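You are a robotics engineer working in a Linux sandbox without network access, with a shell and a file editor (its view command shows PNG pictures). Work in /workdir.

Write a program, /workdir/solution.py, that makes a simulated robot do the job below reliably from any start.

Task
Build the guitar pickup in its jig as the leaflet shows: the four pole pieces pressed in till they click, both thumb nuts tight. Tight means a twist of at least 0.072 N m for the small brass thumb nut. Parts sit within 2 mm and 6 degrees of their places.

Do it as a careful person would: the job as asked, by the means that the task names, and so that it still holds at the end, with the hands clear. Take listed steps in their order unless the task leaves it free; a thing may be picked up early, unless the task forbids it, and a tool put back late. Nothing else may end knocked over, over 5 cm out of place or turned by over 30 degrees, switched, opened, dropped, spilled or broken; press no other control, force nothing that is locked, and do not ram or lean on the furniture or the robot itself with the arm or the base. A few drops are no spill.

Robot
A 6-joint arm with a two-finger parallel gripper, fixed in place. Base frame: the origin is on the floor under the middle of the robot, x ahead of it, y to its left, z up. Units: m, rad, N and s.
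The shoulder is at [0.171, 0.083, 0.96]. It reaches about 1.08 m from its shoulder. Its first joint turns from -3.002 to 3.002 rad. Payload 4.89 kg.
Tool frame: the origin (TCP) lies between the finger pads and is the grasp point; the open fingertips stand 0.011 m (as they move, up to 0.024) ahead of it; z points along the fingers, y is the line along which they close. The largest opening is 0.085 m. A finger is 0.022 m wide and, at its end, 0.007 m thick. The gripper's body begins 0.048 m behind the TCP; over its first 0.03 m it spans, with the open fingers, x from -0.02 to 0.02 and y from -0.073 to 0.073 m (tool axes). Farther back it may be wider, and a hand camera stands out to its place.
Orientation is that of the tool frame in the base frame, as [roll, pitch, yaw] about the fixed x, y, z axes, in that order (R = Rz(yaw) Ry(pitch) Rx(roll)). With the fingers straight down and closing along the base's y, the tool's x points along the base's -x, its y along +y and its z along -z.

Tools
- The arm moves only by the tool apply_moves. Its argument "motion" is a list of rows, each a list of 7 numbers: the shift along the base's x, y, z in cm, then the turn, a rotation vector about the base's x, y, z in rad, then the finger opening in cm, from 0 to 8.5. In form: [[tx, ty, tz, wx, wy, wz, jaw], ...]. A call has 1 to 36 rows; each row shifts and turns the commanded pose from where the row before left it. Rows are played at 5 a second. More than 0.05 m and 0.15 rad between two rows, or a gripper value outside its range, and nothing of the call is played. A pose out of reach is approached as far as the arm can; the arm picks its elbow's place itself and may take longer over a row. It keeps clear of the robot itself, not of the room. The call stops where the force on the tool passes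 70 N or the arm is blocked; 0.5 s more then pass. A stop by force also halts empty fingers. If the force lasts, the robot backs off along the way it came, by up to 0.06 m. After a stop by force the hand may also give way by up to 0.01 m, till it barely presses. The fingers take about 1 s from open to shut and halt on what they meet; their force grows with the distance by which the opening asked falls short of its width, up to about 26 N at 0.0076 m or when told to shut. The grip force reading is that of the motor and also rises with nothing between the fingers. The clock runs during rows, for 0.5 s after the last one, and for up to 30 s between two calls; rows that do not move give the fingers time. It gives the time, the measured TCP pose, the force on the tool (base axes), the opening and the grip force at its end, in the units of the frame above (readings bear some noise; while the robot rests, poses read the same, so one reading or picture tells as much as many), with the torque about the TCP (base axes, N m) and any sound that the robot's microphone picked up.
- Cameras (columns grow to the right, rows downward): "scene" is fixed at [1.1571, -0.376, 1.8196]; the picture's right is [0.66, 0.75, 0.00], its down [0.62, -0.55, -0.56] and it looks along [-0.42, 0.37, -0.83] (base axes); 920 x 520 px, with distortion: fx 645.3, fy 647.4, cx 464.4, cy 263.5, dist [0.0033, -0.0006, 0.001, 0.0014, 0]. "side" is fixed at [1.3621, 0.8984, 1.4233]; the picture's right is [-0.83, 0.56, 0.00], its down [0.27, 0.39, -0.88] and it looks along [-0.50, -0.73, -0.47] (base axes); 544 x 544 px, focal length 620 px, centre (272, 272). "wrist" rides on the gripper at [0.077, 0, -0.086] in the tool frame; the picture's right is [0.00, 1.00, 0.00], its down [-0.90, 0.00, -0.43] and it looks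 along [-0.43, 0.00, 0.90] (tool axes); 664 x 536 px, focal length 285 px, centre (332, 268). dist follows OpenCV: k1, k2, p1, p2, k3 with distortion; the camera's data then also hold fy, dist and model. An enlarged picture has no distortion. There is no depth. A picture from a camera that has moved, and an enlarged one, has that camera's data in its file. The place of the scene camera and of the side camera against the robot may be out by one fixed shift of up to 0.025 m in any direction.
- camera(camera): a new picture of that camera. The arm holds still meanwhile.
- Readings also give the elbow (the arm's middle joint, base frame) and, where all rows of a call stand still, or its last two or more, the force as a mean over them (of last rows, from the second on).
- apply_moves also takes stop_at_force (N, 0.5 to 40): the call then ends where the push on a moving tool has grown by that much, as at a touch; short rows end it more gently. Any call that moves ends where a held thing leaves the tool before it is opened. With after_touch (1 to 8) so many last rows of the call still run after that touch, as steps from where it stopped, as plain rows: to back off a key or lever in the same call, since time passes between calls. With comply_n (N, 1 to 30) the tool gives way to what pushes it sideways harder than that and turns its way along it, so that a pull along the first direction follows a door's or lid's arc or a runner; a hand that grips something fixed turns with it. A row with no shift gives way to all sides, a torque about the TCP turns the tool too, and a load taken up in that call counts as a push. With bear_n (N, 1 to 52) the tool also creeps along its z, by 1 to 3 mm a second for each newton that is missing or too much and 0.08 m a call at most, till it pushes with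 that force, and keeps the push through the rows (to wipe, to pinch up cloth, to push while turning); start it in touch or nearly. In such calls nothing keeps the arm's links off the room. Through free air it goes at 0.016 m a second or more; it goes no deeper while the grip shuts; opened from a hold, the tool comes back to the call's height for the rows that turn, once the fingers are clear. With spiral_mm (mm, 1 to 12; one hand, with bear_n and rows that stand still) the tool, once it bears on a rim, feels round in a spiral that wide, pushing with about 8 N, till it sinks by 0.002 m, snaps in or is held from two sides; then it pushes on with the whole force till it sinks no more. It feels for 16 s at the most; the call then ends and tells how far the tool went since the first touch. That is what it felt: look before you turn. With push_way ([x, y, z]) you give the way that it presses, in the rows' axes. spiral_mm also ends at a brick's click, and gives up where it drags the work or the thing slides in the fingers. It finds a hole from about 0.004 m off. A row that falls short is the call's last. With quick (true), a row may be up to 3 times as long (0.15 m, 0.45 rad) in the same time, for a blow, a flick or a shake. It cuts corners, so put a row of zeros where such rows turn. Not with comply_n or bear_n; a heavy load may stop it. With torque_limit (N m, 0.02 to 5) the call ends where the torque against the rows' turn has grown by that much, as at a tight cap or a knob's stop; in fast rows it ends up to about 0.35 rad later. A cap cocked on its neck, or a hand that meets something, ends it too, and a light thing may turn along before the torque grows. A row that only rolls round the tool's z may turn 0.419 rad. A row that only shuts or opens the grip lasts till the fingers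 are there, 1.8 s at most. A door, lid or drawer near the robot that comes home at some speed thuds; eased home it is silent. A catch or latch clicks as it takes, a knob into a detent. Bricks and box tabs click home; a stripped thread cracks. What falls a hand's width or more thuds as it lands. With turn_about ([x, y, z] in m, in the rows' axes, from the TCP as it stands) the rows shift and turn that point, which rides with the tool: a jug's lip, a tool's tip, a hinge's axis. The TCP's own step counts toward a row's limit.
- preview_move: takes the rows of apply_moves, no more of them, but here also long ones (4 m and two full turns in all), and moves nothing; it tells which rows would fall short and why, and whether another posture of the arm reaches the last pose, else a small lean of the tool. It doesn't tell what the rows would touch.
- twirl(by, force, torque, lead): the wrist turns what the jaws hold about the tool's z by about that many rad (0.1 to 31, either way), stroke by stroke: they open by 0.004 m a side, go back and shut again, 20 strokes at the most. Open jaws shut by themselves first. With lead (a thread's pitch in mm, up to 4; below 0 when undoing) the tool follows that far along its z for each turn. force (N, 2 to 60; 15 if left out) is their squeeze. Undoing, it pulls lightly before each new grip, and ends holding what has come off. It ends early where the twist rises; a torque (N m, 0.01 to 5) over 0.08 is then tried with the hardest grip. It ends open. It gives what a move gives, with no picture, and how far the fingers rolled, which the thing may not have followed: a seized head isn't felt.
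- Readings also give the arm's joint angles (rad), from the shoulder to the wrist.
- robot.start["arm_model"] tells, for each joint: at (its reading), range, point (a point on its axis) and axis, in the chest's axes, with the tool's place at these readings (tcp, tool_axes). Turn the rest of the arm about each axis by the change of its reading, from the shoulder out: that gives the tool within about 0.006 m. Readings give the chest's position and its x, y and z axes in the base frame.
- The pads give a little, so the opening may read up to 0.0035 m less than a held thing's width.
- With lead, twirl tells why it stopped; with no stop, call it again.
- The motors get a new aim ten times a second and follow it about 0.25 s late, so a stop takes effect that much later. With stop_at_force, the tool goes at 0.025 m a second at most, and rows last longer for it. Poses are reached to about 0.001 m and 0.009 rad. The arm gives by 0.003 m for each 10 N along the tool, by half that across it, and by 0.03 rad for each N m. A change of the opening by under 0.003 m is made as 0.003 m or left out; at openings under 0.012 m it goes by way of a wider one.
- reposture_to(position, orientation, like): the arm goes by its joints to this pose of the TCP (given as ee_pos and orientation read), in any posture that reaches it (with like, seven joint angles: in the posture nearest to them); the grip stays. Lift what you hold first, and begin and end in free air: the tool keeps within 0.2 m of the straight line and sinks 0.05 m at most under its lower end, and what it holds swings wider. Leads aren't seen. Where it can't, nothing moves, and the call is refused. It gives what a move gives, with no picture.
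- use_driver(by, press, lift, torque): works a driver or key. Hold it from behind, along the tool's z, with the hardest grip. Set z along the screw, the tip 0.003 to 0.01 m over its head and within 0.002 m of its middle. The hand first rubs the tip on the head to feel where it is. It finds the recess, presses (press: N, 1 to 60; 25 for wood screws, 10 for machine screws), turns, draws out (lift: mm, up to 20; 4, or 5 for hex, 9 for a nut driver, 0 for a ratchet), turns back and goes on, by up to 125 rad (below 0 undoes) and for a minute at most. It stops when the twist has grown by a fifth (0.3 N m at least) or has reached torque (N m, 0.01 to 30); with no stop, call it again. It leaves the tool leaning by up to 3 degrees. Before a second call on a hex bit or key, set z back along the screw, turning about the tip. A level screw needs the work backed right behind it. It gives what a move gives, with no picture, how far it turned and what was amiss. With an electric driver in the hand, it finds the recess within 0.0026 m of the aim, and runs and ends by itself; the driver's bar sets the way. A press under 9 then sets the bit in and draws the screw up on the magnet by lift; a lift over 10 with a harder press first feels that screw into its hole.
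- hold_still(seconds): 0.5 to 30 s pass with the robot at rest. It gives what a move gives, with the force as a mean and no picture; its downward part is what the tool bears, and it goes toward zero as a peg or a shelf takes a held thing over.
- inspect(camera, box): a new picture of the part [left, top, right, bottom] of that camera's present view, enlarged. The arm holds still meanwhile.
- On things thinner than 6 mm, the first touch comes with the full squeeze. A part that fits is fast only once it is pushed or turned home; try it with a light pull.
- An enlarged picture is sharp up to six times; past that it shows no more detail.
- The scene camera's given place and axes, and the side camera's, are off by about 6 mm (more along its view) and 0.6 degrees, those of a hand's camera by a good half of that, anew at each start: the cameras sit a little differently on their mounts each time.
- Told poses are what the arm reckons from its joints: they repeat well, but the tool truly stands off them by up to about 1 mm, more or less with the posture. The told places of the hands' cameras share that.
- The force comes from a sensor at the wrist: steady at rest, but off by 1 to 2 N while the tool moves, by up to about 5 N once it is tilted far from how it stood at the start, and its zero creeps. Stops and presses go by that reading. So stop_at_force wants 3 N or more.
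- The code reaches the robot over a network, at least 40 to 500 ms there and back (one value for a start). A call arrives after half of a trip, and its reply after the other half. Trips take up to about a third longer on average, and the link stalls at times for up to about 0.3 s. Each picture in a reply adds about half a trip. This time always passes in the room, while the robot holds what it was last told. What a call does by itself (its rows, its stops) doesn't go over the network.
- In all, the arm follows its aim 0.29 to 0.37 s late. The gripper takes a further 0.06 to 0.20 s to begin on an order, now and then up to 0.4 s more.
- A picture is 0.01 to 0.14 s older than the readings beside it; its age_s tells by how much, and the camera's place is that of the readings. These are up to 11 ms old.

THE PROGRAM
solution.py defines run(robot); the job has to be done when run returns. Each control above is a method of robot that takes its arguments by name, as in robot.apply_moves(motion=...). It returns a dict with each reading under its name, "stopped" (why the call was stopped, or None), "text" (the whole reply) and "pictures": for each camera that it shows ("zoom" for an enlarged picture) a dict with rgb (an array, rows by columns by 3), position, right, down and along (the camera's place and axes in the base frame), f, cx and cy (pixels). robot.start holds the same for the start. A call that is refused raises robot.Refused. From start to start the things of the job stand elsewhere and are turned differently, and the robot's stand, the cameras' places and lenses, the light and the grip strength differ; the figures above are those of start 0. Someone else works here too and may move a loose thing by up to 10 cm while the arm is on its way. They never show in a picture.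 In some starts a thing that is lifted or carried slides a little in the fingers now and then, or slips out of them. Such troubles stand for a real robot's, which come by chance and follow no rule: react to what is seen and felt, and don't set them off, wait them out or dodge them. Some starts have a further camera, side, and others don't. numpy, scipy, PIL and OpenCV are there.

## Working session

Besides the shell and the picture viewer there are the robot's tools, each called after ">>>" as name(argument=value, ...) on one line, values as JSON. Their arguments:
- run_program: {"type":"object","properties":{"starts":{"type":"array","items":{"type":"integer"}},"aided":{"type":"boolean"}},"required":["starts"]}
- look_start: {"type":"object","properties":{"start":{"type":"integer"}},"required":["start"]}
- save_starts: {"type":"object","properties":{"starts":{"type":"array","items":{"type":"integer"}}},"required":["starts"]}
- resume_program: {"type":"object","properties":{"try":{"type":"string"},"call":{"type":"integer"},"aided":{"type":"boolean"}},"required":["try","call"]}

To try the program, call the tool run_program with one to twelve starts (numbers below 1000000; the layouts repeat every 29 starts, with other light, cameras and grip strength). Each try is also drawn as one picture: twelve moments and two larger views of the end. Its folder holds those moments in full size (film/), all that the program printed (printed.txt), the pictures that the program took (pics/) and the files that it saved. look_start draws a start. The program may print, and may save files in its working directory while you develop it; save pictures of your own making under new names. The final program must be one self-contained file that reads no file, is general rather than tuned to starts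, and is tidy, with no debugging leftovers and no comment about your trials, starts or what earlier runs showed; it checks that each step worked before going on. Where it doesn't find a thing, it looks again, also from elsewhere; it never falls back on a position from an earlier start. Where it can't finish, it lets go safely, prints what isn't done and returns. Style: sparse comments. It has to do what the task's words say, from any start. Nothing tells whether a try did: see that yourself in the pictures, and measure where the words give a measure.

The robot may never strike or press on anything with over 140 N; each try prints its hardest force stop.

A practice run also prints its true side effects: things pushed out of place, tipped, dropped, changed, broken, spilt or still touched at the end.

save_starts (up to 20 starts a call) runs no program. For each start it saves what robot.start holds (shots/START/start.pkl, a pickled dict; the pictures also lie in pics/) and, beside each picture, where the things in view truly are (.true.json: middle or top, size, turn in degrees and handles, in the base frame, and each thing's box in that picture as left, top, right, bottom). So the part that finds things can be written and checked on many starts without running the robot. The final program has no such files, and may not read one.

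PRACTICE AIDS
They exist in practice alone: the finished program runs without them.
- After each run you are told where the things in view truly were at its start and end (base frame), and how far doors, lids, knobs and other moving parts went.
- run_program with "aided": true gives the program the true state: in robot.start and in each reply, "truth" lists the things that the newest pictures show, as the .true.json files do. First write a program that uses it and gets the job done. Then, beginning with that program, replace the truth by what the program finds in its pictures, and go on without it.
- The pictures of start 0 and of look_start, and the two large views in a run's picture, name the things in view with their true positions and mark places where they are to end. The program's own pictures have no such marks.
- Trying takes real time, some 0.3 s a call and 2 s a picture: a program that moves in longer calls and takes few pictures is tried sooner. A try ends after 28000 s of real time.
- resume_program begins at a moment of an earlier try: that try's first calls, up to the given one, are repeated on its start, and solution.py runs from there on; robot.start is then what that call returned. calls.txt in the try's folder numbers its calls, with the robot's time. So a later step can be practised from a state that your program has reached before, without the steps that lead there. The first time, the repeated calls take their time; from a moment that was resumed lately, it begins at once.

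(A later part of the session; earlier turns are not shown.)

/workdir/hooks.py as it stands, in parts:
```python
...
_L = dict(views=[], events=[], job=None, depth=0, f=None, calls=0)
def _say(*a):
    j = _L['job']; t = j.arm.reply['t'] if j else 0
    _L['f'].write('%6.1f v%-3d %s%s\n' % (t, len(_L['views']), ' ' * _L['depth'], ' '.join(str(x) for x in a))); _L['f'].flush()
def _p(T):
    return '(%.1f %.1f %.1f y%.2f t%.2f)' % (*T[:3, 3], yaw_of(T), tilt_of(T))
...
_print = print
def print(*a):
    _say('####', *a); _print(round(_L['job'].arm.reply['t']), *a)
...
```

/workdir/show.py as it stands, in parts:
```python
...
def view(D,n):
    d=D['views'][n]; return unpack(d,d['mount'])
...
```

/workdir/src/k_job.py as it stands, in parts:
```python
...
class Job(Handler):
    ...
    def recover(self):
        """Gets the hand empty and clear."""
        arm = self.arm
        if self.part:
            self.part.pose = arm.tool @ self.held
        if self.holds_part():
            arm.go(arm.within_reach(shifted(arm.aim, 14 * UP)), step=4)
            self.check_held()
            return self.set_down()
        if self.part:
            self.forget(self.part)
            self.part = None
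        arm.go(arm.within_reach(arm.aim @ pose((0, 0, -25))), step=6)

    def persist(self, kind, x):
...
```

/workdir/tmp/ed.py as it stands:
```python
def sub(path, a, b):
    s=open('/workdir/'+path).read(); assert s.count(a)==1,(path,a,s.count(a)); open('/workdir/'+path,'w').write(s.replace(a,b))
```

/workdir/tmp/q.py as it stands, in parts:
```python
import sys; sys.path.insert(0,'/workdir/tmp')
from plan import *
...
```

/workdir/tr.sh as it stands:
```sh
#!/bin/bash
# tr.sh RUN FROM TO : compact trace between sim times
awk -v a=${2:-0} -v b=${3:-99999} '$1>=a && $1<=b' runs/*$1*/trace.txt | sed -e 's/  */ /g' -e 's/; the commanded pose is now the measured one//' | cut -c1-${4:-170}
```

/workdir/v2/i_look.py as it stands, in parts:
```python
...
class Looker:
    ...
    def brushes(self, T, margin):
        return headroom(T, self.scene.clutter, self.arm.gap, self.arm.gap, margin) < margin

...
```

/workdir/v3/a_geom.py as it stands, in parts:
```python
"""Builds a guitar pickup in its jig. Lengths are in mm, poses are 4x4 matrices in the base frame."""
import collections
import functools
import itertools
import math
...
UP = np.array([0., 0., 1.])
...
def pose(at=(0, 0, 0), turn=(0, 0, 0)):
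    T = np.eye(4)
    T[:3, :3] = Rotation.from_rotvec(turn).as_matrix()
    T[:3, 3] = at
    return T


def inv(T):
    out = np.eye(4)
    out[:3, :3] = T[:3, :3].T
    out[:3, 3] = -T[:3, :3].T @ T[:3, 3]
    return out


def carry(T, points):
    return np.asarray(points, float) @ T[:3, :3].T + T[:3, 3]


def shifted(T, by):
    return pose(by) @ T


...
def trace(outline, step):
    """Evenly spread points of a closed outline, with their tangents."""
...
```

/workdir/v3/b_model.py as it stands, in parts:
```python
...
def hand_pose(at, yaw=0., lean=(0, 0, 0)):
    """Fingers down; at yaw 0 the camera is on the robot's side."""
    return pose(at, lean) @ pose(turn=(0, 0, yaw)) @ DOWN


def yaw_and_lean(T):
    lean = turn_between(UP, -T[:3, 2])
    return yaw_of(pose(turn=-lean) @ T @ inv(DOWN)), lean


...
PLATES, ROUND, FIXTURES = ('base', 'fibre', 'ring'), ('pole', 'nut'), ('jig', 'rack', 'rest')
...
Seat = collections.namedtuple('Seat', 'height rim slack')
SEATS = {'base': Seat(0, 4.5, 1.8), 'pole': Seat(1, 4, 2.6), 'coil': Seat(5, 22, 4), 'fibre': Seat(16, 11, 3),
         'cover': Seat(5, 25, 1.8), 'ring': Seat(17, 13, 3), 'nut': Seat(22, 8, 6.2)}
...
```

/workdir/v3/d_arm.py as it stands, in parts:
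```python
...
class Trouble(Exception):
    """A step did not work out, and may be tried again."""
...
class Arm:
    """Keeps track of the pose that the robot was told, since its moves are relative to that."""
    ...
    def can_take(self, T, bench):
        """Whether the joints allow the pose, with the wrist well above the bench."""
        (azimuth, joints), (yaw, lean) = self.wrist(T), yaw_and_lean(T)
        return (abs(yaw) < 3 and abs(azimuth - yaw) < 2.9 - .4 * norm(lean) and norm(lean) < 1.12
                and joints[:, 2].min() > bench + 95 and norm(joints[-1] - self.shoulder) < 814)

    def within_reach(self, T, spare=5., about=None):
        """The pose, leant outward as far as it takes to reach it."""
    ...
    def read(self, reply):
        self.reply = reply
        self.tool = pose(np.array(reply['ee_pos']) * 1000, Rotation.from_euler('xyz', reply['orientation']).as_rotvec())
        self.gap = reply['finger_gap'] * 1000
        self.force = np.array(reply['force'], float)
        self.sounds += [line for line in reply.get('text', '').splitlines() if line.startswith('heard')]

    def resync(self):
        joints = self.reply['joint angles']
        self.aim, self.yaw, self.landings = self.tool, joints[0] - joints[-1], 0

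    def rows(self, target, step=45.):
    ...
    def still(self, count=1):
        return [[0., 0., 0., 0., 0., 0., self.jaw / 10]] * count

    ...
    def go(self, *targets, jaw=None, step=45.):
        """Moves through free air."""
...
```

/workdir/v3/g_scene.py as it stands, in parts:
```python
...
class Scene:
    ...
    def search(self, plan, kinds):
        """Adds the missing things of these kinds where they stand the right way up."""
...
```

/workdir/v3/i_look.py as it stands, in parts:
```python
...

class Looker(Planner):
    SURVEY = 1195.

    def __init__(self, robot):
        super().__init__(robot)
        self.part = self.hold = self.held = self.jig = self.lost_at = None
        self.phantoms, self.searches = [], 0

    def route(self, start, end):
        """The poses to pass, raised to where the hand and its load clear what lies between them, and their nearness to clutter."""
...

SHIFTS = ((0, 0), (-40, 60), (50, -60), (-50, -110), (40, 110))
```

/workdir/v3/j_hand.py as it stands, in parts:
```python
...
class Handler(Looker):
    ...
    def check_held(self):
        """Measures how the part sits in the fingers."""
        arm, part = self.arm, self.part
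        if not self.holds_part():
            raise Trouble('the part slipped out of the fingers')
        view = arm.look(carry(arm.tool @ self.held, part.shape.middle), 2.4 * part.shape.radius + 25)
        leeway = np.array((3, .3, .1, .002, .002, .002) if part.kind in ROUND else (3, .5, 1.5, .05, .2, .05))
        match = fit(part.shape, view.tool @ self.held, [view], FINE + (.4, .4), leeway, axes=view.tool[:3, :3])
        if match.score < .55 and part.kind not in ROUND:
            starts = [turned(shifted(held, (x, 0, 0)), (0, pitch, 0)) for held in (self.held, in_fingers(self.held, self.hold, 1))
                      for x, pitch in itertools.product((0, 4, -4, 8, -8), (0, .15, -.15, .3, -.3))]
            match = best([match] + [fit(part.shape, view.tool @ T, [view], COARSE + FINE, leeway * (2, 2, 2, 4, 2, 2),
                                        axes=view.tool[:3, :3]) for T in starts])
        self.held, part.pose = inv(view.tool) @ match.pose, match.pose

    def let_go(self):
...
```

```bash
cd /workdir && grep -n -B3 -A6 "left the tool\|slipped" runs/024_start103/trace.txt | sed -e 's/  */ /g' | cut -c1-190 | head -70; cat > tmp/dx.py <<'E'
import glob,re,sys,numpy as np
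first={'pole':[],'nut':[]}; later={'pole':[],'nut':[]}
for f in glob.glob('/workdir/runs/02[4-9]*/trace.txt')+glob.glob('/workdir/runs/0[3-9]*/trace.txt'):
    L=open(f).read().splitlines(); fresh=False
    for l in L:
        if '> pick' in l: fresh=True
        m=re.search(r'fit check_held (pole|nut) .* d \[(.*?)\]',l)
        if m:
            d=np.array(m[2].split(),float); (first if fresh else later)[m[1]].append(round(float(np.hypot(*d[:2])),2)); fresh=False
for k in first: print(k,'first',sorted(first[k]),'\nlater',sorted(later[k]))
E
python tmp/dx.py
```

```text
61- 192.5 v35 > pick pole(799.9 83.1 864.7 y1.57 t0.00) Grip(c0.0 [799.86 83.08 905.67] yaw0.26 lean0.00 shut6.0 wide13.0 spare7.8 bench0)
62- 197.1 v36 fit pick pole (799.7 82.9 864.7 y-2.88 t0.00) d [-0.12 -0.21 -0. 0. 0. -0. ] s [0.87]
63- 200.3 v36 feel 0 short -0.27 at [800.3 82.9 905.4] F [0.5 0.1 0.7] ()
64: 203.3 v36 #### Trying again: the part slipped out of the fingers
65- 203.3 v36 > recover
66: 203.8 v36 !! [] stopped in row 1: the held thing left the tool; the commanded pose is now the measured one gap 0.0 [800.1 82.8 919.4]
67: 203.8 v36 #### Trying again: the part slipped out of the fingers
68- 203.8 v36 > recover
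69- 205.6 v36 > install pole -7.50 True
70- 205.6 v36 > search_again pole (910.0 57.1 869.3 y1.57 t0.00)
71- 216.3 v40 seek pole 20s (802.6 80.3 873.1 y-2.39 t0.28) s0.48 c0.64 | (905.0 19.3 878.6 y-0.65 t0.00) s0.39 c0.76 | (890.5 81.3 873.2 y1.55 t1.18) s0.32 c0.53
72- 216.3 v40 near pole (917.6 61.3 876.2 y-1.25 t0.81) s0.31 c0.52
73- 242.2 v42 near pole (799.9 82.8 860.2 y-3.07 t0.00) s0.52 c0.18
--
80- 254.5 v46 > pick pole(799.8 83.1 863.8 y-2.76 t0.00) Grip(c0.0 [799.79 83.08 904.73] yaw0.39 lean0.00 shut6.0 wide13.0 spare7.8 bench0)
81- 258.1 v47 fit pick pole (800.4 83.2 863.8 y-2.76 t0.00) d [ 0.6 0.12 0. -0.01 0. 0. ] s [0.85]
82- 261.3 v47 feel 0 short -0.23 at [800.5 83.1 904.5] F [ 0.4 -0.2 -0.1] ()
83: 264.3 v47 #### Trying again: the part slipped out of the fingers
84- 264.3 v47 > recover
85: 264.9 v47 !! [] stopped in row 1: the held thing left the tool; the commanded pose is now the measured one gap 0.0 [800.7 83. 919.1]
86: 264.9 v47 #### Trying again: the part slipped out of the fingers
87- 264.9 v47 > recover
88- 266.7 v47 > install pole -7.50 True
89- 266.7 v47 > search_again pole (910.1 57.1 869.3 y1.57 t0.00)
90- 275.5 v51 seek pole 19s (802.4 84.9 874.6 y-0.94 t0.28) s0.57 c0.79 | (905.4 19.2 878.6 y-0.78 t0.00) s0.36 c0.74 | (881.6 -11.4 860.0 y-3.05 t1.35) s0.45 c0.51
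91- 275.5 v51 near pole (916.0 54.8 873.8 y-1.85 t0.74) s0.28 c0.56
92- 301.4 v53 near pole (799.7 83.0 860.2 y-1.81 t0.00) s0.54 c0.19
--
257- 630.7 v111 fit check_held cover (951.9 219.7 873.6 y0.71 t0.00) d [ 0.19 0.74 -0.07 2.27 1.67 0.15] s [0.81]
258- 630.7 v111 check_held [-0.01 0.44 31.24] [0.03 0.06 0. ] gap 29.6 TRUE [ 0.1 0.2 -0.4] t0:0
259- 630.7 v111 > lower_onto (909.5 65.4 873.3 y1.57 t0.00)
260: 633.8 v111 !! [] stopped in row 4: the held thing left the tool; the commanded pose is now the measured one gap 0.0 [936.2 164.6 938.1]
261: 633.8 v111 #### Trying again: the part slipped out of the fingers
262- 633.8 v111 > recover
263- 635.7 v111 > install cover 0 True
264- 635.7 v111 > search_again cover (909.5 65.4 873.3 y1.57 t0.00)
265- 644.4 v115 seek cover 26s (947.9 209.4 860.2 y0.71 t0.00) s0.82 c0.88 | (970.5 229.0 881.7 y-2.43 t3.14) s0.37 c0.85 | (925.3 189.8 881.7 y0.72 t3.14) s0.33 c0.69
266- 644.4 v115 near cover (909.6 64.4 860.2 y1.57 t0.00) s-0.40 c0.00
267- 676.9 v117 near cover (948.0 209.2 860.2 y0.71 t0.00) s0.87 c0.86
pole first [0.06, 0.07, 0.11, 0.11, 0.11, 0.15, 0.16, 0.18, 0.19, 0.23, 0.24, 0.27, 0.27, 0.28, 0.29, 0.29, 0.29, 0.33, 0.34, 0.37, 0.38, 0.4, 0.44, 0.49, 0.52] 
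later [0.0, 0.0, 0.02, 0.02, 0.02, 0.03, 0.04, 0.04, 0.04, 0.05, 0.07, 0.07, 0.08, 0.08, 0.09, 0.09, 0.1, 0.1, 0.11, 0.12, 0.12, 0.13, 0.13, 0.15, 0.16, 0.16, 0.18, 0.19, 0.21, 0.26, 0.34, 0.35, 0.37, 0.43, 0.8]
nut first [0.06, 0.06, 0.11, 0.12, 0.16, 0.17, 0.21, 0.23, 0.26, 0.27, 0.29, 0.35] 
later [0.01, 0.02, 0.02, 0.03, 0.03, 0.03, 0.03, 0.03, 0.04, 0.05, 0.06, 0.06, 0.09]
```

```bash
cd /workdir && cat > tmp/e1.py <<'E'
import sys; sys.path.insert(0,'/workdir/tmp')
from ed import sub
sub('src/j_hand.py','''        self.held, part.pose = inv(view.tool) @ match.pose, match.pose
''','''        held = inv(view.tool) @ match.pose
        drift = held[0, 3] - self.held[0, 3]
        if part.kind in ROUND and drift > .6:
            # To the camera, a slide down the fingers looks like a shift toward it.
            sight = carry(held, part.shape.middle) - arm.mount[:3, 3]
            held = shifted(held, -sight * drift / sight[0])
        self.held, part.pose = held, view.tool @ held
''')
sub('src/k_job.py','''        arm.go(arm.within_reach(arm.aim @ pose((0, 0, -25))), step=6)
''','''        with contextlib.suppress(Trouble):
            arm.go(arm.within_reach(arm.aim @ pose((0, 0, -25))), step=6)
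''')
sub('src/a_geom.py','import collections\n','import collections\nimport contextlib\n')
sub('src/b_model.py',"'pole': Seat(1, 4, 2.6)","'pole': Seat(1, 4, 3.1)")
sub('src/i_look.py','''

SHIFTS = ((0, 0), (-40, 60), (50, -60), (-50, -110), (40, 110))
''','')
sub('src/i_look.py','''class Looker(Planner):
''','''SHIFTS = ((0, 0), (-40, 60), (50, -60), (-50, -110), (40, 110))


class Looker(Planner):
''')
E
python tmp/e1.py; tail -3 src/i_look.py
cat > x_slip.py <<'E'


# ==== drop parts on purpose to exercise the recovery
_X = dict(rng=None, left=None, drops=0, busy=False)
P_DROP, P_TILT, MAX_DROPS = .45, .6, 6
KINDS = None
_pick0 = Job.pick
def _pick1(self, part, grip):
    if _X['rng'] is None: _X['rng'] = np.random.default_rng(int(self.arm.robot.start['pictures']['wrist']['rgb'].sum()))
    _X['left'] = None
    _pick0(self, part, grip)
    r = _X['rng']
    if r.random() < P_DROP and _X['drops'] < MAX_DROPS and not part.fallen and (not KINDS or part.kind in KINDS):
        _X['left'] = int(r.integers(2, 24))
Job.pick = _pick1
_play0 = Arm.play
def _play1(self, rows, **options):
    j = _L['job']
    if _X['left'] is None or not j or not j.part or options or self.jaw > 0:
        return _play0(self, rows, **options)
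    if len(rows) <= _X['left']:
        _X['left'] -= len(rows)
        return _play0(self, rows, **options)
    n, _X['left'], r = _X['left'], None, _X['rng']
    _X['drops'] += 1
    if n: _play0(self, rows[:n])
    self.resync(); tilt = r.random() < P_TILT
    if tilt:
        a = r.uniform(0, 6.28) if j.part.kind in ROUND else r.choice([0, math.pi]); t = r.uniform(.3, .7)
        T = self.within_reach(shifted(self.aim, 16 * UP) @ pose(turn=(t * math.cos(a), t * math.sin(a), 0)))
        if self.can_take(T, j.scene.bench) and not j.brushes(T, 30):
            _play0(self, self.rows(shifted(self.aim, 16 * UP)) + self.rows(T))
    _say('#### DROP', j.part.kind, tilt, _p(self.tool @ j.held))
    self.jaw = min(self.gap + 14, 85); _play0(self, self.still(3))
    up = hand_pose(self.aim[:3, 3] + 10 * UP, yaw_and_lean(self.aim)[0])
    _play0(self, self.rows(self.within_reach(up)))
    self.jaw = 0.; _play0(self, self.still(1))
    _print(round(self.reply['t']), 'DROP', j.part.kind)
    raise Trouble('dropped')
Arm.play = _play1
_run1 = run
def run(robot):
    _X.update(rng=None, left=None, drops=0)
    _run1(robot)
E
python build.py hooks.py x_slip.py
```

```text
        else:
            self.forget(part)
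        return there
```

>>> run_program(starts=[117,118,119,120,121,123], aided=true)

```text
start 117: the program ran to its end; ended at 1572 s after 751 calls; force stops 0; side effects: none; picture: runs/025_start117/film.png
truly, at the start (base frame, m): studded base plate middle [0.731, 0.053, 0.885], turned 77.0 degrees; copper coil middle [0.801, -0.074, 0.865], turned -54.0 degrees; red fibre plate middle [0.906, -0.008, 0.866], turned -27.0 degrees; cream pickup cover middle [0.835, 0.08, 0.871], turned -93.0 degrees; wooden mounting ring middle [0.753, -0.236, 0.87], turned -88.0 degrees; steel pole piece middle [0.75, -0.031, 0.877], turned -90.0 degrees; steel pole piece middle [0.75, -0.067, 0.877], turned -90.0 degrees; steel pole piece middle [0.75, -0.103, 0.877], turned -90.0 degrees; steel pole piece middle [0.75, -0.139, 0.877], turned -90.0 degrees; small brass thumb nut middle [0.912, -0.198, 0.867], turned -169.0 degrees; small brass thumb nut middle [0.703, -0.347, 0.867], turned 110.0 degrees
truly, at the end (base frame, m): studded base plate middle [0.86, -0.084, 0.883], turned 90.0 degrees; copper coil middle [0.861, -0.084, 0.878], turned 90.0 degrees; red fibre plate middle [0.861, -0.084, 0.885], turned 90.0 degrees; cream pickup cover middle [0.861, -0.084, 0.884], turned -90.0 degrees; wooden mounting ring middle [0.861, -0.084, 0.887], turned -90.0 degrees; steel pole piece middle [0.86, -0.077, 0.882], turned -14.0 degrees; steel pole piece middle [0.86, -0.092, 0.882], turned -15.0 degrees; steel pole piece middle [0.86, -0.107, 0.882], turned -14.0 degrees; steel pole piece middle [0.86, -0.062, 0.882], turned 91.0 degrees; small brass thumb nut middle [0.861, -0.134, 0.897], turned 47.0 degrees; small brass thumb nut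 middle [0.86, -0.034, 0.897], turned 167.0 degrees; cross-head screwdriver middle [1.05, -0.177, 0.872], turned 10.0 degrees; outer bass tuning key middle [0.964, -0.384, 0.896], turned to 0.0 degrees (shut 0.0, open 360.0); outer bass string post middle [0.991, -0.376, 0.923], turned to 0.0 degrees (shut 0.0, open 360.0); outer treble string post middle [1.016, -0.369, 0.923], turned to -0.0 degrees (shut 0.0, open 360.0); inner bass tuning key middle [0.977, -0.432, 0.896], turned to 0.0 degrees (shut 0.0, open 360.0)
truly, parts that move: outer bass string post turns from 0 (shut) to 360 (open) degrees: 0 at the start, 0 to 0 on the way, 0 at the end; outer bass tuning key turns from 0 (shut) to 360 (open) degrees: 0 at the start, 0 to 0 on the way, 0 at the end; outer treble string post turns from 0 (shut) to 360 (open) degrees: -0 at the start, -0 to -0 on the way, -0 at the end; inner bass tuning key turns from 0 (shut) to 360 (open) degrees: 0 at the start, 0 to 0 on the way, 0 at the end; inner bass string post turns from 0 (shut) to 360 (open) degrees: 0 at the start, 0 to 0 on the way, 0 at the end
130 DROP base
130 Trying again: dropped
347 DROP pole
347 Trying again: dropped
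398 Trying again: the pole piece is no longer where it was
603 DROP coil
603 Trying again: dropped
748 DROP fibre
748 Trying again: dropped
942 DROP nut
942 Trying again: dropped
1568 The pickup is built.
cpu 183 views 199 calls 553

start 118: the program ran to its end; ended at 676 s after 400 calls; force stops 0; side effects: none; picture: runs/025_start118/film.png
truly, at the start (base frame, m): studded base plate middle [0.597, 0.216, 0.875], turned -91.0 degrees; copper coil middle [0.694, 0.231, 0.865], turned -92.0 degrees; red fibre plate middle [0.771, 0.002, 0.874], turned 92.0 degrees; cream pickup cover middle [0.781, 0.221, 0.871], turned -46.0 degrees; wooden mounting ring middle [0.648, -0.117, 0.871], turned -88.0 degrees; steel pole piece middle [0.65, 0.119, 0.877], turned -90.0 degrees; steel pole piece middle [0.65, 0.083, 0.877], turned -90.0 degrees; steel pole piece middle [0.65, 0.047, 0.877], turned -90.0 degrees; steel pole piece middle [0.65, 0.011, 0.877], turned -90.0 degrees; small brass thumb nut middle [0.698, 0.048, 0.867], turned 166.0 degrees; small brass thumb nut middle [0.789, -0.134, 0.867], turned 74.0 degrees; outer bass tuning key middle [0.863, -0.234, 0.896], turned to 0.0 degrees (shut 0.0, open 360.0)
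truly, at the end (base frame, m): studded base plate middle [0.76, 0.065, 0.883], turned -90.0 degrees; copper coil middle [0.694, 0.231, 0.865], turned -92.0 degrees; red fibre plate middle [0.743, -0.181, 0.861], turned 0.0 degrees; cream pickup cover middle [0.781, 0.221, 0.871], turned -46.0 degrees; wooden mounting ring middle [0.648, -0.117, 0.871], turned -88.0 degrees; steel pole piece middle [0.65, 0.119, 0.877], turned -90.0 degrees; steel pole piece middle [0.727, 0.066, 0.873], turned -37.0 degrees; steel pole piece middle [0.76, 0.043, 0.882], turned -15.0 degrees; steel pole piece middle [0.65, 0.011, 0.877], turned -90.0 degrees; small brass thumb nut middle [0.698, 0.048, 0.867], turned 166.0 degrees; small brass thumb nut middle [0.789, -0.134, 0.867], turned 74.0 degrees; cross-head screwdriver middle [0.95, -0.027, 0.872], turned 10.0 degrees; outer bass tuning key middle [0.863, -0.234, 0.896], turned to 0.0 degrees (shut 0.0, open 360.0); inner bass tuning key middle [0.877, -0.282, 0.896], turned to 0.0 degrees (shut 0.0, open 360.0); outer treble tuning key middle [0.943, -0.211, 0.896], turned to -0.0 degrees (shut 0.0, open 360.0); tin face plate middle [0.93, 0.24, 0.86], turned -88.0 degrees
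truly, parts that move: outer bass tuning key turns from 0 (shut) to 360 (open) degrees: 0 at the start, 0 to 0 on the way, 0 at the end; outer treble string post turns from 0 (shut) to 360 (open) degrees: -0 at the start, -0 to -0 on the way, -0 at the end; inner bass tuning key turns from 0 (shut) to 360 (open) degrees: 0 at the start, 0 to 0 on the way, 0 at the end; outer treble tuning key turns from 0 (shut) to 360 (open) degrees: -0 at the start, -0 to -0 on the way, -0 at the end; inner treble tuning key turns from 0 (shut) to 360 (open) degrees: -0 at the start, -0 to -0 on the way, -0 at the end; outer bass string post turns from 0 (shut) to 360 (open) degrees: 0 at the start, 0 to 0 on the way, 0 at the end; inner bass string post turns from 0 (shut) to 360 (open) degrees: 0 at the start, 0 to 0 on the way, 0 at the end; inner treble string post turns from 0 (shut) to 360 (open) degrees: -0 at the start, -0 to -0 on the way, -0 at the end
107 Trying again: the part slipped out of the fingers
131 Trying again: the fingers missed the base plate
153 Trying again: the fingers missed the base plate
230 Trying again: the part slipped out of the fingers
296 Trying again: the part slipped out of the fingers
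438 DROP pole
438 Trying again: dropped
483 Trying again: there is no room to grip the pole piece
499 Trying again: there is no room to grip the pole piece
538 Trying again: the pole piece has moved
561 Trying again: the pole piece has moved
575 Trying again: there is no room to grip the pole piece
600 Trying again: there is no room to grip the pole piece
629 Trying again: the fingers missed the pole piece
653 Trying again: the fingers missed the pole piece
672 Trying again: the pole piece has moved
672 Stopped: the pole piece could not be fitted. Not fitted: pole piece, pole piece, pole piece, coil, fibre plate, cover, mounting ring, thumb nut, thumb nut
cpu 168 views 134 calls 267

start 119: the program ran to its end; ended at 1521 s after 798 calls; force stops 0; side effects: none; picture: runs/025_start119/film.png
truly, at the start (base frame, m): studded base plate middle [0.744, 0.195, 0.884], turned 98.0 degrees; copper coil middle [0.823, 0.215, 0.865], turned 93.0 degrees; red fibre plate middle [0.827, 0.108, 0.871], turned 125.0 degrees; cream pickup cover middle [0.899, 0.222, 0.871], turned 106.0 degrees; wooden mounting ring middle [0.72, -0.114, 0.871], turned -94.0 degrees; steel pole piece middle [0.75, 0.119, 0.877], turned -90.0 degrees; steel pole piece middle [0.75, 0.083, 0.877], turned -90.0 degrees; steel pole piece middle [0.75, 0.047, 0.877], turned -90.0 degrees; steel pole piece middle [0.75, 0.011, 0.877], turned -90.0 degrees; small brass thumb nut middle [0.78, -0.181, 0.867], turned -99.0 degrees; small brass thumb nut middle [0.796, 0.009, 0.867], turned -158.0 degrees
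truly, at the end (base frame, m): studded base plate middle [0.86, 0.065, 0.883], turned 90.0 degrees; copper coil middle [0.861, 0.063, 0.878], turned 92.0 degrees; red fibre plate middle [0.861, 0.064, 0.885], turned -89.0 degrees; cream pickup cover middle [0.861, 0.065, 0.884], turned 90.0 degrees; wooden mounting ring middle [0.861, 0.064, 0.887], turned -90.0 degrees; steel pole piece middle [0.86, 0.072, 0.882], turned 22.0 degrees; steel pole piece middle [0.86, 0.057, 0.882], turned -15.0 degrees; steel pole piece middle [0.86, 0.087, 0.882], turned 7.0 degrees; small brass thumb nut middle [0.86, 0.115, 0.897], turned -82.0 degrees; small brass thumb nut middle [0.861, 0.015, 0.897], turned -116.0 degrees; cross-head screwdriver middle [1.05, -0.027, 0.872], turned 10.0 degrees; outer bass tuning key middle [0.964, -0.234, 0.896], turned to -0.0 degrees (shut 0.0, open 360.0); outer bass string post middle [0.991, -0.226, 0.923], turned to -0.0 degrees (shut 0.0, open 360.0); outer treble string post middle [1.016, -0.219, 0.923], turned to 0.0 degrees (shut 0.0, open 360.0); inner bass tuning key middle [0.977, -0.282, 0.896], turned to -0.0 degrees (shut 0.0, open 360.0); outer treble tuning key middle [1.043, -0.211, 0.896], turned to 0.0 degrees (shut 0.0, open 360.0)
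truly, parts that move: outer bass tuning key turns from 0 (shut) to 360 (open) degrees: -0 at the start, -0 to -0 on the way, -0 at the end; outer bass string post turns from 0 (shut) to 360 (open) degrees: -0 at the start, -0 to -0 on the way, -0 at the end; inner bass tuning key turns from 0 (shut) to 360 (open) degrees: -0 at the start, -0 to -0 on the way, -0 at the end; inner bass string post turns from 0 (shut) to 360 (open) degrees: -0 at the start, -0 to -0 on the way, -0 at the end; outer treble string post turns from 0 (shut) to 360 (open) degrees: 0 at the start, 0 to 0 on the way, 0 at the end; outer treble tuning key turns from 0 (shut) to 360 (open) degrees: 0 at the start, 0 to 0 on the way, 0 at the end
181 DROP pole
181 Trying again: dropped
244 Trying again: the part slipped out of the fingers
285 Trying again: the part slipped out of the fingers
429 DROP pole
429 Trying again: dropped
483 Trying again: the fingers missed the pole piece
494 Trying again: the pole piece is no longer where it was
566 Trying again: the part slipped out of the fingers
1046 Trying again: the thumb nut is not in its place
1142 DROP nut
1142 Trying again: dropped
1201 Trying again: a finger met something beside the thumb nut
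1518 The pickup is built.
cpu 250 views 227 calls 572

start 120: the program ran to its end; ended at 1413 s after 731 calls; force stops 0; side effects: none; picture: runs/025_start120/film.png
truly, at the start (base frame, m): studded base plate middle [0.723, 0.189, 0.88], turned -176.0 degrees; copper coil middle [0.763, 0.257, 0.865], turned 94.0 degrees; red fibre plate middle [0.793, 0.035, 0.873], turned -141.0 degrees; cream pickup cover middle [0.843, 0.228, 0.871], turned -79.0 degrees; wooden mounting ring middle [0.705, -0.158, 0.869], turned -80.0 degrees; steel pole piece middle [0.7, 0.119, 0.877], turned -90.0 degrees; steel pole piece middle [0.7, 0.083, 0.877], turned -90.0 degrees; steel pole piece middle [0.7, 0.047, 0.877], turned -90.0 degrees; steel pole piece middle [0.7, 0.011, 0.877], turned -90.0 degrees; small brass thumb nut middle [0.825, -0.187, 0.867], turned 94.0 degrees; small brass thumb nut middle [0.648, 0.01, 0.867], turned 28.0 degrees; pickup leaflet middle [0.785, 0.519, 0.993], turned -90.0 degrees
truly, at the end (base frame, m): studded base plate middle [0.81, 0.065, 0.883], turned 90.0 degrees; copper coil middle [0.811, 0.065, 0.878], turned 90.0 degrees; red fibre plate middle [0.811, 0.066, 0.885], turned -90.0 degrees; cream pickup cover middle [0.811, 0.066, 0.884], turned -90.0 degrees; wooden mounting ring middle [0.811, 0.065, 0.887], turned 90.0 degrees; steel pole piece middle [0.81, 0.073, 0.882], turned -15.0 degrees; steel pole piece middle [0.81, 0.058, 0.882], turned 157.0 degrees; steel pole piece middle [0.81, 0.088, 0.882], turned -160.0 degrees; steel pole piece middle [0.81, 0.043, 0.882], turned 50.0 degrees; small brass thumb nut middle [0.81, 0.115, 0.897], turned 137.0 degrees; small brass thumb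 nut middle [0.811, 0.015, 0.897], turned -88.0 degrees; cross-head screwdriver middle [1.0, -0.027, 0.872], turned 10.0 degrees; outer bass tuning key middle [0.913, -0.234, 0.896], turned to 0.0 degrees (shut 0.0, open 360.0); inner bass tuning key middle [0.927, -0.282, 0.896], turned to 0.0 degrees (shut 0.0, open 360.0); outer treble tuning key middle [0.993, -0.211, 0.896], turned to -0.0 degrees (shut 0.0, open 360.0); tin face plate middle [0.98, 0.24, 0.86], turned -88.0 degrees
truly, parts that move: outer bass tuning key turns from 0 (shut) to 360 (open) degrees: 0 at the start, 0 to 0 on the way, 0 at the end; inner bass tuning key turns from 0 (shut) to 360 (open) degrees: 0 at the start, 0 to 0 on the way, 0 at the end; outer treble tuning key turns from 0 (shut) to 360 (open) degrees: -0 at the start, -0 to -0 on the way, -0 at the end; inner treble tuning key turns from 0 (shut) to 360 (open) degrees: -0 at the start, -0 to -0 on the way, -0 at the end; outer bass string post turns from 0 (shut) to 360 (open) degrees: 0 at the start, 0 to 0 on the way, 0 at the end; inner bass string post turns from 0 (shut) to 360 (open) degrees: 0 at the start, 0 to 0 on the way, 0 at the end; outer treble string post turns from 0 (shut) to 360 (open) degrees: -0 at the start, -0 to -0 on the way, -0 at the end; inner treble string post turns from 0 (shut) to 360 (open) degrees: -0 at the start, -0 to -0 on the way, -0 at the end
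198 DROP pole
198 Trying again: dropped
261 DROP pole
261 Trying again: dropped
358 DROP pole
358 Trying again: dropped
785 DROP ring
785 Trying again: dropped
887 DROP nut
887 Trying again: dropped
1409 The pickup is built.
cpu 162 views 184 calls 548

start 121: the program ran to its end; ended at 537 s after 332 calls; force stops 0; side effects: none; picture: runs/025_start121/film.png
truly, at the start (base frame, m): studded base plate middle [0.693, 0.085, 0.881], turned 71.0 degrees; copper coil middle [0.804, -0.084, 0.865], turned 101.0 degrees; red fibre plate middle [0.802, -0.253, 0.871], turned -85.0 degrees; cream pickup cover middle [0.874, -0.227, 0.871], turned 72.0 degrees; wooden mounting ring middle [0.735, -0.25, 0.872], turned -90.0 degrees; steel pole piece middle [0.75, -0.031, 0.877], turned -90.0 degrees; steel pole piece middle [0.75, -0.067, 0.877], turned -90.0 degrees; steel pole piece middle [0.75, -0.103, 0.877], turned -90.0 degrees; steel pole piece middle [0.75, -0.139, 0.877], turned -90.0 degrees; small brass thumb nut middle [0.69, -0.015, 0.867], turned 135.0 degrees; small brass thumb nut middle [0.792, -0.163, 0.867], turned -114.0 degrees
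truly, at the end (base frame, m): studded base plate middle [0.86, -0.085, 0.883], turned -90.0 degrees; copper coil middle [0.804, -0.084, 0.865], turned 101.0 degrees; red fibre plate middle [0.802, -0.253, 0.871], turned -85.0 degrees; cream pickup cover middle [0.874, -0.227, 0.871], turned 72.0 degrees; wooden mounting ring middle [0.735, -0.25, 0.872], turned -90.0 degrees; steel pole piece middle [0.75, -0.031, 0.877], turned -90.0 degrees; steel pole piece middle [0.826, -0.11, 0.872], turned -154.0 degrees; steel pole piece middle [0.86, -0.108, 0.882], turned -15.0 degrees; steel pole piece middle [0.75, -0.139, 0.877], turned -90.0 degrees; small brass thumb nut middle [0.69, -0.015, 0.867], turned 135.0 degrees; small brass thumb nut middle [0.792, -0.163, 0.867], turned -114.0 degrees; cross-head screwdriver middle [1.05, -0.177, 0.872], turned 10.0 degrees; outer bass tuning key middle [0.963, -0.384, 0.896], turned to -0.0 degrees (shut 0.0, open 360.0); inner bass tuning key middle [0.977, -0.432, 0.896], turned to -0.0 degrees (shut 0.0, open 360.0); outer treble tuning key middle [1.043, -0.361, 0.896], turned to 0.0 degrees (shut 0.0, open 360.0); tin face plate middle [1.03, 0.09, 0.86], turned -88.0 degrees
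truly, parts that move: outer bass tuning key turns from 0 (shut) to 360 (open) degrees: -0 at the start, -0 to -0 on the way, -0 at the end; outer bass string post turns from 0 (shut) to 360 (open) degrees: -0 at the start, -0 to -0 on the way, -0 at the end; outer treble string post turns from 0 (shut) to 360 (open) degrees: 0 at the start, 0 to 0 on the way, 0 at the end; inner bass tuning key turns from 0 (shut) to 360 (open) degrees: -0 at the start, -0 to -0 on the way, -0 at the end; inner bass string post turns from 0 (shut) to 360 (open) degrees: -0 at the start, -0 to -0 on the way, -0 at the end; outer treble tuning key turns from 0 (shut) to 360 (open) degrees: 0 at the start, 0 to 0 on the way, 0 at the end
118 DROP base
118 Trying again: dropped
293 DROP pole
293 Trying again: dropped
352 Trying again: the pole piece has moved
367 Trying again: the pole piece has moved
397 Trying again: the pole piece has moved
414 Trying again: the pole piece has moved
441 Trying again: the fingers missed the pole piece
479 Trying again: the fingers missed the pole piece
500 Trying again: the pole piece has moved
520 Trying again: the pole piece has moved
535 Trying again: the pole piece has moved
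535 Stopped: the pole piece could not be fitted. Not fitted: pole piece, pole piece, pole piece, coil, fibre plate, cover, mounting ring, thumb nut, thumb nut
cpu 133 views 108 calls 225

start 123: the program ran to its end; ended at 303 s after 126 calls; force stops 0; side effects: none; picture: runs/025_start123/film.png
truly, at the start (base frame, m): studded base plate middle [0.696, 0.147, 0.884], turned 82.0 degrees; copper coil middle [0.797, 0.175, 0.865], turned -115.0 degrees; red fibre plate middle [0.829, -0.07, 0.869], turned 145.0 degrees; cream pickup cover middle [0.646, 0.016, 0.871], turned 97.0 degrees; wooden mounting ring middle [0.673, -0.165, 0.871], turned -90.0 degrees; steel pole piece middle [0.7, 0.069, 0.877], turned -90.0 degrees; steel pole piece middle [0.7, 0.033, 0.877], turned -90.0 degrees; steel pole piece middle [0.7, -0.003, 0.877], turned -90.0 degrees; steel pole piece middle [0.7, -0.039, 0.877], turned -90.0 degrees; small brass thumb nut middle [0.753, 0.0, 0.867], turned -19.0 degrees; small brass thumb nut middle [0.855, 0.115, 0.867], turned 1.0 degrees
truly, at the end (base frame, m): studded base plate middle [0.752, -0.267, 0.868], turned -12.0 degrees; copper coil middle [0.797, 0.175, 0.865], turned -115.0 degrees; red fibre plate middle [0.83, -0.152, 0.861], turned 90.0 degrees; cream pickup cover middle [0.646, 0.016, 0.871], turned 97.0 degrees; wooden mounting ring middle [0.673, -0.165, 0.871], turned -90.0 degrees; steel pole piece middle [0.7, 0.069, 0.877], turned -90.0 degrees; steel pole piece middle [0.7, 0.033, 0.877], turned -90.0 degrees; steel pole piece middle [0.7, -0.003, 0.877], turned -90.0 degrees; steel pole piece middle [0.7, -0.039, 0.877], turned -90.0 degrees; small brass thumb nut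 middle [0.734, 0.005, 0.867], turned 74.0 degrees; small brass thumb nut middle [0.855, 0.115, 0.867], turned 1.0 degrees; cross-head screwdriver middle [1.0, -0.077, 0.872], turned 10.0 degrees; outer bass tuning key middle [0.914, -0.284, 0.896], turned to -0.0 degrees (shut 0.0, open 360.0); outer bass string post middle [0.941, -0.276, 0.923], turned to -0.0 degrees (shut 0.0, open 360.0); outer treble string post middle [0.966, -0.269, 0.923], turned to 0.0 degrees (shut 0.0, open 360.0); inner bass tuning key middle [0.927, -0.332, 0.896], turned to -0.0 degrees (shut 0.0, open 360.0)
truly, parts that move: outer bass string post turns from 0 (shut) to 360 (open) degrees: -0 at the start, -0 to -0 on the way, -0 at the end; outer bass tuning key turns from 0 (shut) to 360 (open) degrees: -0 at the start, -0 to -0 on the way, -0 at the end; outer treble string post turns from 0 (shut) to 360 (open) degrees: 0 at the start, 0 to 0 on the way, 0 at the end; inner bass string post turns from 0 (shut) to 360 (open) degrees: -0 at the start, -0 to -0 on the way, -0 at the end; inner bass tuning key turns from 0 (shut) to 360 (open) degrees: -0 at the start, -0 to -0 on the way, -0 at the end; outer treble tuning key turns from 0 (shut) to 360 (open) degrees: 0 at the start, 0 to 0 on the way, 0 at the end
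178 Trying again: the part slipped out of the fingers
293 Stopped: there is no room to put the base plate down. Not fitted: base plate, pole piece, pole piece, pole piece, pole piece, coil, fibre plate, cover, mounting ring, thumb nut, thumb nut
cpu 81 views 37 calls 90
```

```bash
cd /workdir && ./tr.sh 025_start123 90 400 210
```

```text
 92.0 v13 feel 1 short 24.60 at [881.9 -38.4 883.8] F [-0.2 -0.5 1.4] ()
 102.2 v13 feel 1 short 24.80 at [756.6 -69.3 884. ] F [-0.6 -0.1 1. ] ()
 102.2 v13 touch_bench (np.float64(860.21), array([-6.3 , 0.62, 0.3 , 2.84, 0.56, -5.88]), 2898)
 102.2 v13 > install base 0 False
 102.2 v13 > take fibre(829.1 -69.3 867.1 y2.53 t0.26)
 109.8 v15 near fibre (828.9 -69.5 867.3 y2.53 t0.28) s0.90 c0.98
 109.8 v15 locate 1 fibre(828.9 -69.5 867.3 y2.53 t0.28) TRUE [ 0.1 -0.1 0.3] t15:15
 109.8 v15 > pick fibre(828.9 -69.5 867.3 y2.53 t0.28) Grip(c3.5 [828.93 -76.27 891.1 ] yaw-0.63 lean0.28 shut22.0 wide29.0 spare1.0 bench0)
 116.2 v16 fit pick fibre (828.9 -69.5 867.3 y2.53 t0.28) d [-0.06 0.01 -0.01 0.04 0.09 0.19] s [0.89]
 119.2 v16 feel 0 short -0.49 at [828.8 -75.9 890.6] F [-0.2 -0.1 0.5] ()
 123.0 v17 fit check_held fibre (829.0 -69.5 881.3 y2.53 t0.27) d [ 0.3 -0.23 -0.13 -0.16 0.01 -0.07] s [0.87]
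 123.0 v17 check_held [-0.44 -0.03 24.48] [0. 0. 3.14] gap 22.0 TRUE [ 0. -0.1 0.2] t15:15
 123.0 v17 > set_down
 134.0 v17 feel 1 short 5.79 at [ 830. -152.9 884.5] F [ 0.1 -0.8 0.6] ()
 134.0 v17 > let_go
 148.8 v19 fit follow_base jig (810.3 14.9 860.2 y1.57 t0.00) d [ 0.02 0.02 -0.01 -0. -0. -0.02] s [0.59 0.7 ]
 148.8 v19 > take base(696.3 148.9 869.9 y1.44 t0.16) (810.3 14.9 868.3 y1.57 t0.00)
 153.9 v21 near base (696.3 148.9 869.6 y1.44 t0.16) s0.79 c0.93
 153.9 v21 locate 1 base(696.3 148.9 869.6 y1.44 t0.16) TRUE [-0.2 0.4 -0.4] t9:8
 153.9 v21 > pick base(696.3 148.9 869.6 y1.44 t0.16) Grip(c0.8 [696.16 145.13 893.57] yaw1.44 lean0.16 shut30.0 wide37.0 spare2.9 bench0)
 160.1 v22 fit pick base (696.3 149.1 869.5 y1.44 t0.16) d [-0.07 0.17 -0.05 -0.02 0.15 -0.01] s [0.84]
 163.2 v22 feel 0 short -0.13 at [695.8 144.9 893.4] F [-0.3 -1. 0.2] ()
 167.0 v23 fit check_held base (696.6 149.1 882.9 y1.43 t0.16) d [0.04 0.5 0.15 0.22 0.97 0.03] s [0.82]
 167.0 v23 check_held [-0.22 0.03 24.47] [ 0.01 -0. -0. ] gap 30.0 TRUE [-0.6 0.3 0.3] t9:9
 167.0 v23 > lower_onto (810.3 14.9 868.3 y1.57 t0.00)
 173.8 v24 fit check_held base (810.6 14.4 880.0 y1.57 t0.01) d [-0. -0. -0.06 0.07 -0.21 0.03] s [0.76]
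 173.8 v24 check_held [-0.22 0.03 24.53] [ 0.01 -0. -0. ] gap 30.0 TRUE [-0.6 -0.3 -0. ] t1:0
 178.3 v24 !! [] stopped in row 5: the held thing left the tool gap 0.0 [810.9 14.8 916.4]
 178.3 v24 #### Trying again: the part slipped out of the fingers
 178.3 v24 > recover
 180.5 v24 > install base 0 True
 180.5 v24 > search_again base (810.3 14.9 868.3 y1.57 t0.00)
 194.6 v28 seek base 15s (752.8 -4.5 882.0 y-1.38 t2.05) s0.54 c0.77 | (748.9 -8.1 902.0 y1.76 t1.72) s0.43 c0.66 | (750.7 -7.5 882.8 y1.76 t1.26) s0.35 c0.71
 194.6 v28 near base (811.0 12.6 860.2 y1.60 t0.00) s-0.84 c0.00
 219.1 v30 near base (752.8 -4.4 877.3 y-1.38 t2.11) s0.40 c0.93
 219.1 v30 seek base 10s (752.8 -4.4 877.3 y-1.38 t2.11) s0.40 c0.93 | (745.0 -6.1 880.0 y1.76 t1.69) s0.39 c0.88 | (748.8 16.1 877.3 y-1.38 t2.11) s0.25 c0.77
 219.1 v30 locate 1 base(752.8 -4.4 877.3 y-1.38 t2.11) TRUE [-0.1 -0.2 -1.6] t119:120
 236.3 v32 fit follow_base jig (810.3 14.8 860.2 y1.57 t0.00) d [ 0.05 -0.02 -0.01 -0. -0. 0.04] s [0.64 0.51]
 236.3 v32 > take base(752.8 -4.4 877.3 y-1.38 t2.11) (810.3 14.8 868.3 y1.57 t0.00)
 240.9 v34 near base (752.7 -4.4 877.3 y-1.38 t2.11) s0.41 c0.93
 240.9 v34 seek base 9s (752.7 -4.4 877.3 y-1.38 t2.11) s0.41 c0.93 | (745.0 -7.2 878.9 y1.76 t1.70) s0.39 c0.88 | (748.5 -11.3 899.6 y1.71 t1.70) s0.35 c0.67
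 240.9 v34 locate 1 base(752.7 -4.4 877.3 y-1.38 t2.11) TRUE [-0.1 -0.1 -1.6] t119:120
 240.9 v34 > pick base(752.7 -4.4 877.3 y-1.38 t2.11) Grip(c3.4 [735.41 -2.66 900.33] yaw1.76 lean0.54 shut4.9 wide11.9 spare9.4 bench0)
 259.6 v35 fit pick base (752.0 -4.4 877.3 y-1.38 t2.11) d [-0.69 -0.02 -0. -0.04 0.25 -0.07] s [0.7]
 264.8 v35 feel 1 short 1.23 at [734. -2.5 901.6] F [ 0.5 -1.5 1.8] ()
 270.0 v36 fit check_held base (752.0 -6.6 891.7 y-1.46 t2.08) d [ -0.19 -1.86 0.53 -13.35 -0.41 -8.05] s [0.67]
 270.0 v36 check_held [ 6.91 -2.26 29.68] [-0.17 -2.12 -2.16] gap 5.2 TRUE [ 0.8 2. -2.3] t119:119
 270.0 v36 > set_down
 283.1 v36 feel 1 short 14.62 at [ 809.8 -258.9 897.8] F [ 1.6 0. -0.5] ()
 292.6 v36 feel 1 short 13.32 at [ 747.5 -321.9 896.5] F [ 1. -0.9 0.6] ()
 292.6 v36 #### Stopped: there is no room to put the base plate down. Not fitted: base plate, pole piece, pole piece, pole piece, pole piece, coil, fibre plate, cover, mounting ring, thumb nut, thumb nut
 292.6 v36 > withdraw
 292.6 v36 > recover
 294.7 v37 fit check_held base (743.8 -300.0 891.2 y-3.12 t0.61) d [-1.44 -0.78 1.28 1.72 1.69 2.32] s [0.65]
 294.7 v37 check_held [ 8.11 -1.71 28.08] [-0.2 -2.09 -2.17] gap 5.2 TRUE [ 3.2 5.3 -3.5] t34:35
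 294.7 v37 > set_down
```

```bash
cd /workdir && ./tr.sh 025_start118 430 700 210 | grep -v "> install\|> recover\|follow_base"
```

```text
 433.2 v79 #### DROP pole False (727.5 66.0 886.7 y-1.97 t0.01)
 437.5 v79 #### Trying again: dropped
 439.3 v79 > search_again pole (760.1 57.6 869.6 y1.57 t0.00)
 448.9 v83 seek pole 15s (768.1 37.1 880.1 y-1.93 t0.48) s0.46 c0.76 | (618.7 -40.4 876.4 y1.60 t0.51) s0.42 c0.64 | (734.4 65.1 863.4 y-1.72 t1.57) s0.44 c0.46
 448.9 v83 near pole (759.9 57.3 871.9 y-0.63 t0.00) s0.24 c0.45
 470.0 v85 near pole (772.0 40.7 873.3 y-1.71 t0.47) s0.49 c0.55
 470.0 v85 seek pole 2s (771.5 41.0 874.0 y3.14 t1.57) s0.28 c0.58 | (769.1 51.5 877.7 y-0.83 t0.62) s0.32 c0.54 | (765.3 28.4 883.8 y-0.41 t0.71) s0.31 c0.54
 470.0 v85 locate 1 pole(772.0 40.7 873.3 y-1.71 t0.47) TRUE [-6.2 0.5 -2.9] t0:26
 477.9 v87 > take pole(772.0 40.7 873.3 y-1.71 t0.47) (760.1 57.6 869.6 y1.57 t0.00)
 483.4 v89 near pole (772.2 42.6 873.1 y-1.55 t0.46) s0.59 c0.57
 483.4 v89 locate 1 pole(772.2 42.6 873.1 y-1.55 t0.46) TRUE [-6.4 -0.5 -2.7] t0:26
 483.4 v89 #### Trying again: there is no room to grip the pole piece
 493.9 v91 > take pole(772.2 42.6 873.1 y-1.55 t0.46) (760.1 57.6 869.6 y1.57 t0.00)
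 498.6 v93 near pole (773.6 40.8 874.1 y-1.71 t0.54) s0.49 c0.55
 498.6 v93 seek pole 2s (770.1 52.1 874.7 y-0.81 t0.56) s0.54 c0.58 | (765.5 50.4 882.4 y-0.60 t0.52) s0.32 c0.74 | (746.0 42.7 875.4 y-0.48 t0.70) s0.28 c0.49
 498.6 v93 locate 1 pole(770.1 52.1 874.7 y-0.81 t0.56) TRUE [-5.1 -5.4 -3.8] t0:32
 498.6 v93 #### Trying again: there is no room to grip the pole piece
 517.1 v97 > take_stock [4]
 523.0 v99 > take pole(770.1 52.1 874.7 y-0.81 t0.56) (760.2 57.6 869.6 y1.57 t0.00)
 527.6 v101 near pole (770.3 51.2 875.7 y-0.87 t0.62) s0.45 c0.57
 527.6 v101 seek pole 3s (768.8 50.6 876.5 y-0.87 t0.55) s0.46 c0.54 | (747.5 72.8 876.3 y-0.00 t1.57) s0.39 c0.52 | (746.2 41.5 874.4 y-0.66 t0.54) s0.27 c0.50
 527.6 v101 locate 1 pole(770.3 51.2 875.7 y-0.87 t0.62) TRUE [-4.5 -4.3 -4.3] t0:35
 527.6 v101 > pick pole(770.3 51.2 875.7 y-0.87 t0.62) Grip(c3.4 [749.37 33.66 913.87] yaw-0.61 lean0.62 shut6.0 wide9.4 spare1.9 bench0)
 538.3 v102 fit pick pole (769.6 50.9 875.7 y-0.66 t0.62) d [-0.73 -0.3 -0. 0. -0. 0. ] s [0.17]
 538.3 v102 #### Trying again: the pole piece has moved
 549.2 v104 > take pole(770.3 51.2 875.7 y-0.87 t0.62) (760.1 57.7 869.6 y1.57 t0.00)
 553.9 v106 near pole (770.1 50.9 875.8 y-0.88 t0.60) s0.47 c0.56
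 553.9 v106 seek pole 2s (769.5 54.8 876.7 y-0.68 t0.66) s0.40 c0.59 | (747.7 43.6 875.4 y-1.63 t0.27) s0.36 c0.38 | (744.0 58.2 885.4 y-2.75 t0.79) s0.22 c0.52
 553.9 v106 locate 1 pole(770.1 50.9 875.8 y-0.88 t0.60) TRUE [-4.4 -4.2 -4.6] t0:34
 553.9 v106 > pick pole(770.1 50.9 875.8 y-0.88 t0.60) Grip(c3.7 [750.15 36.99 914.99] yaw-0.12 lean0.52 shut7.0 wide10.4 spare2.3 bench0)
 561.2 v107 fit pick pole (770.4 51.5 875.8 y-0.19 t0.60) d [ 0.35 0.57 0. -0. 0. -0. ] s [0.2]
 561.2 v107 #### Trying again: the pole piece has moved
 570.1 v109 > take pole(770.1 50.9 875.8 y-0.88 t0.60) (759.9 57.7 869.6 y1.57 t0.00)
 574.8 v111 near pole (771.0 51.2 874.1 y-0.89 t0.57) s0.53 c0.59
 574.8 v111 locate 1 pole(771.0 51.2 874.1 y-0.89 t0.57) TRUE [-5.5 -4.8 -3. ] t0:32
 574.8 v111 #### Trying again: there is no room to grip the pole piece
 590.2 v115 > take_stock [4]
 595.9 v117 > take pole(771.0 51.2 874.1 y-0.89 t0.57) (760.2 57.6 869.6 y1.57 t0.00)
 600.5 v119 near pole (770.4 55.1 875.6 y-0.66 t0.75) s0.36 c0.58
 600.5 v119 seek pole 2s (772.8 45.2 872.0 y-1.40 t0.49) s0.42 c0.57 | (767.2 45.3 884.0 y-1.36 t0.50) s0.30 c0.68 | (747.9 36.5 870.9 y-2.20 t0.48) s0.27 c0.42
 600.5 v119 locate 1 pole(772.8 45.2 872.0 y-1.40 t0.49) TRUE [-6.7 -2.2 -1.5] t0:28
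 600.5 v119 #### Trying again: there is no room to grip the pole piece
 612.6 v121 > take pole(772.8 45.2 872.0 y-1.40 t0.49) (760.1 57.6 869.5 y1.57 t0.00)
 617.3 v123 near pole (771.9 42.7 874.1 y-1.55 t0.47) s0.56 c0.56
 617.3 v123 locate 1 pole(771.9 42.7 874.1 y-1.55 t0.47) TRUE [-6.1 -0.6 -3.7] t0:26
 617.3 v123 > pick pole(771.9 42.7 874.1 y-1.55 t0.47) Grip(c8.1 [762.47 42.5 920.02] yaw0.02 lean0.01 shut6.0 wide13.0 spare0.0 bench0)
 623.9 v124 fit pick pole (771.9 42.6 874.1 y0.02 t0.47) d [-0. -0.11 -0. -0.01 -0. -0.01] s [0.61]
 626.5 v124 feel 0 short 0.38 at [762.2 42.7 920.4] F [-0.1 0. 0.1] ()
 629.3 v124 #### Trying again: the fingers missed the pole piece
 636.9 v126 > take pole(771.9 42.6 874.1 y0.02 t0.47) (760.1 57.6 869.5 y1.57 t0.00)
 641.6 v128 near pole (772.3 40.5 873.7 y-1.74 t0.49) s0.52 c0.55
 641.6 v128 locate 1 pole(772.3 40.5 873.7 y-1.74 t0.49) TRUE [-6.3 0.5 -3.2] t0:27
 641.6 v128 > pick pole(772.3 40.5 873.7 y-1.74 t0.49) Grip(c9.4 [762.24 42.21 919.55] yaw-0.17 lean0.01 shut6.0 wide9.4 spare-0.0 bench0)
 647.7 v129 fit pick pole (772.3 40.3 873.7 y-0.17 t0.49) d [-0.04 -0.19 -0. -0.01 0. -0.01] s [0.63]
 650.2 v129 feel 0 short 0.25 at [762.3 42.4 919.8] F [ 0.2 -0.3 0. ] ()
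 653.1 v129 #### Trying again: the fingers missed the pole piece
 660.9 v131 > take pole(772.3 40.3 873.7 y-0.17 t0.49) (760.0 58.0 869.5 y1.57 t0.00)
 665.8 v133 near pole (772.6 40.4 873.0 y-1.78 t0.49) s0.43 c0.53
 665.8 v133 seek pole 2s (768.3 44.6 882.8 y-1.43 t0.51) s0.40 c0.70 | (773.1 48.1 871.1 y-1.22 t0.51) s0.40 c0.60 | (768.2 26.7 876.1 y-0.63 t0.59) s0.34 c0.58
 665.8 v133 locate 1 pole(768.3 44.6 882.8 y-1.43 t0.51) TRUE [ -2. -0.7 -12.1] t0:29
 665.8 v133 > pick pole(768.3 44.6 882.8 y-1.43 t0.51) Grip(c0.0 [748.53 41.82 918.54] yaw0.40 lean0.51 shut6.0 wide13.0 spare7.8 bench0)
 672.4 v134 fit pick pole (768.5 44.9 882.8 y0.44 t0.51) d [0.24 0.29 0. 0. 0. 0. ] s [0.2]
 672.4 v134 #### Trying again: the pole piece has moved
 672.4 v134 #### Stopped: the pole piece could not be fitted. Not fitted: pole piece, pole piece, pole piece, coil, fibre plate, cover, mounting ring, thumb nut, thumb nut
 672.4 v134 > withdraw
```

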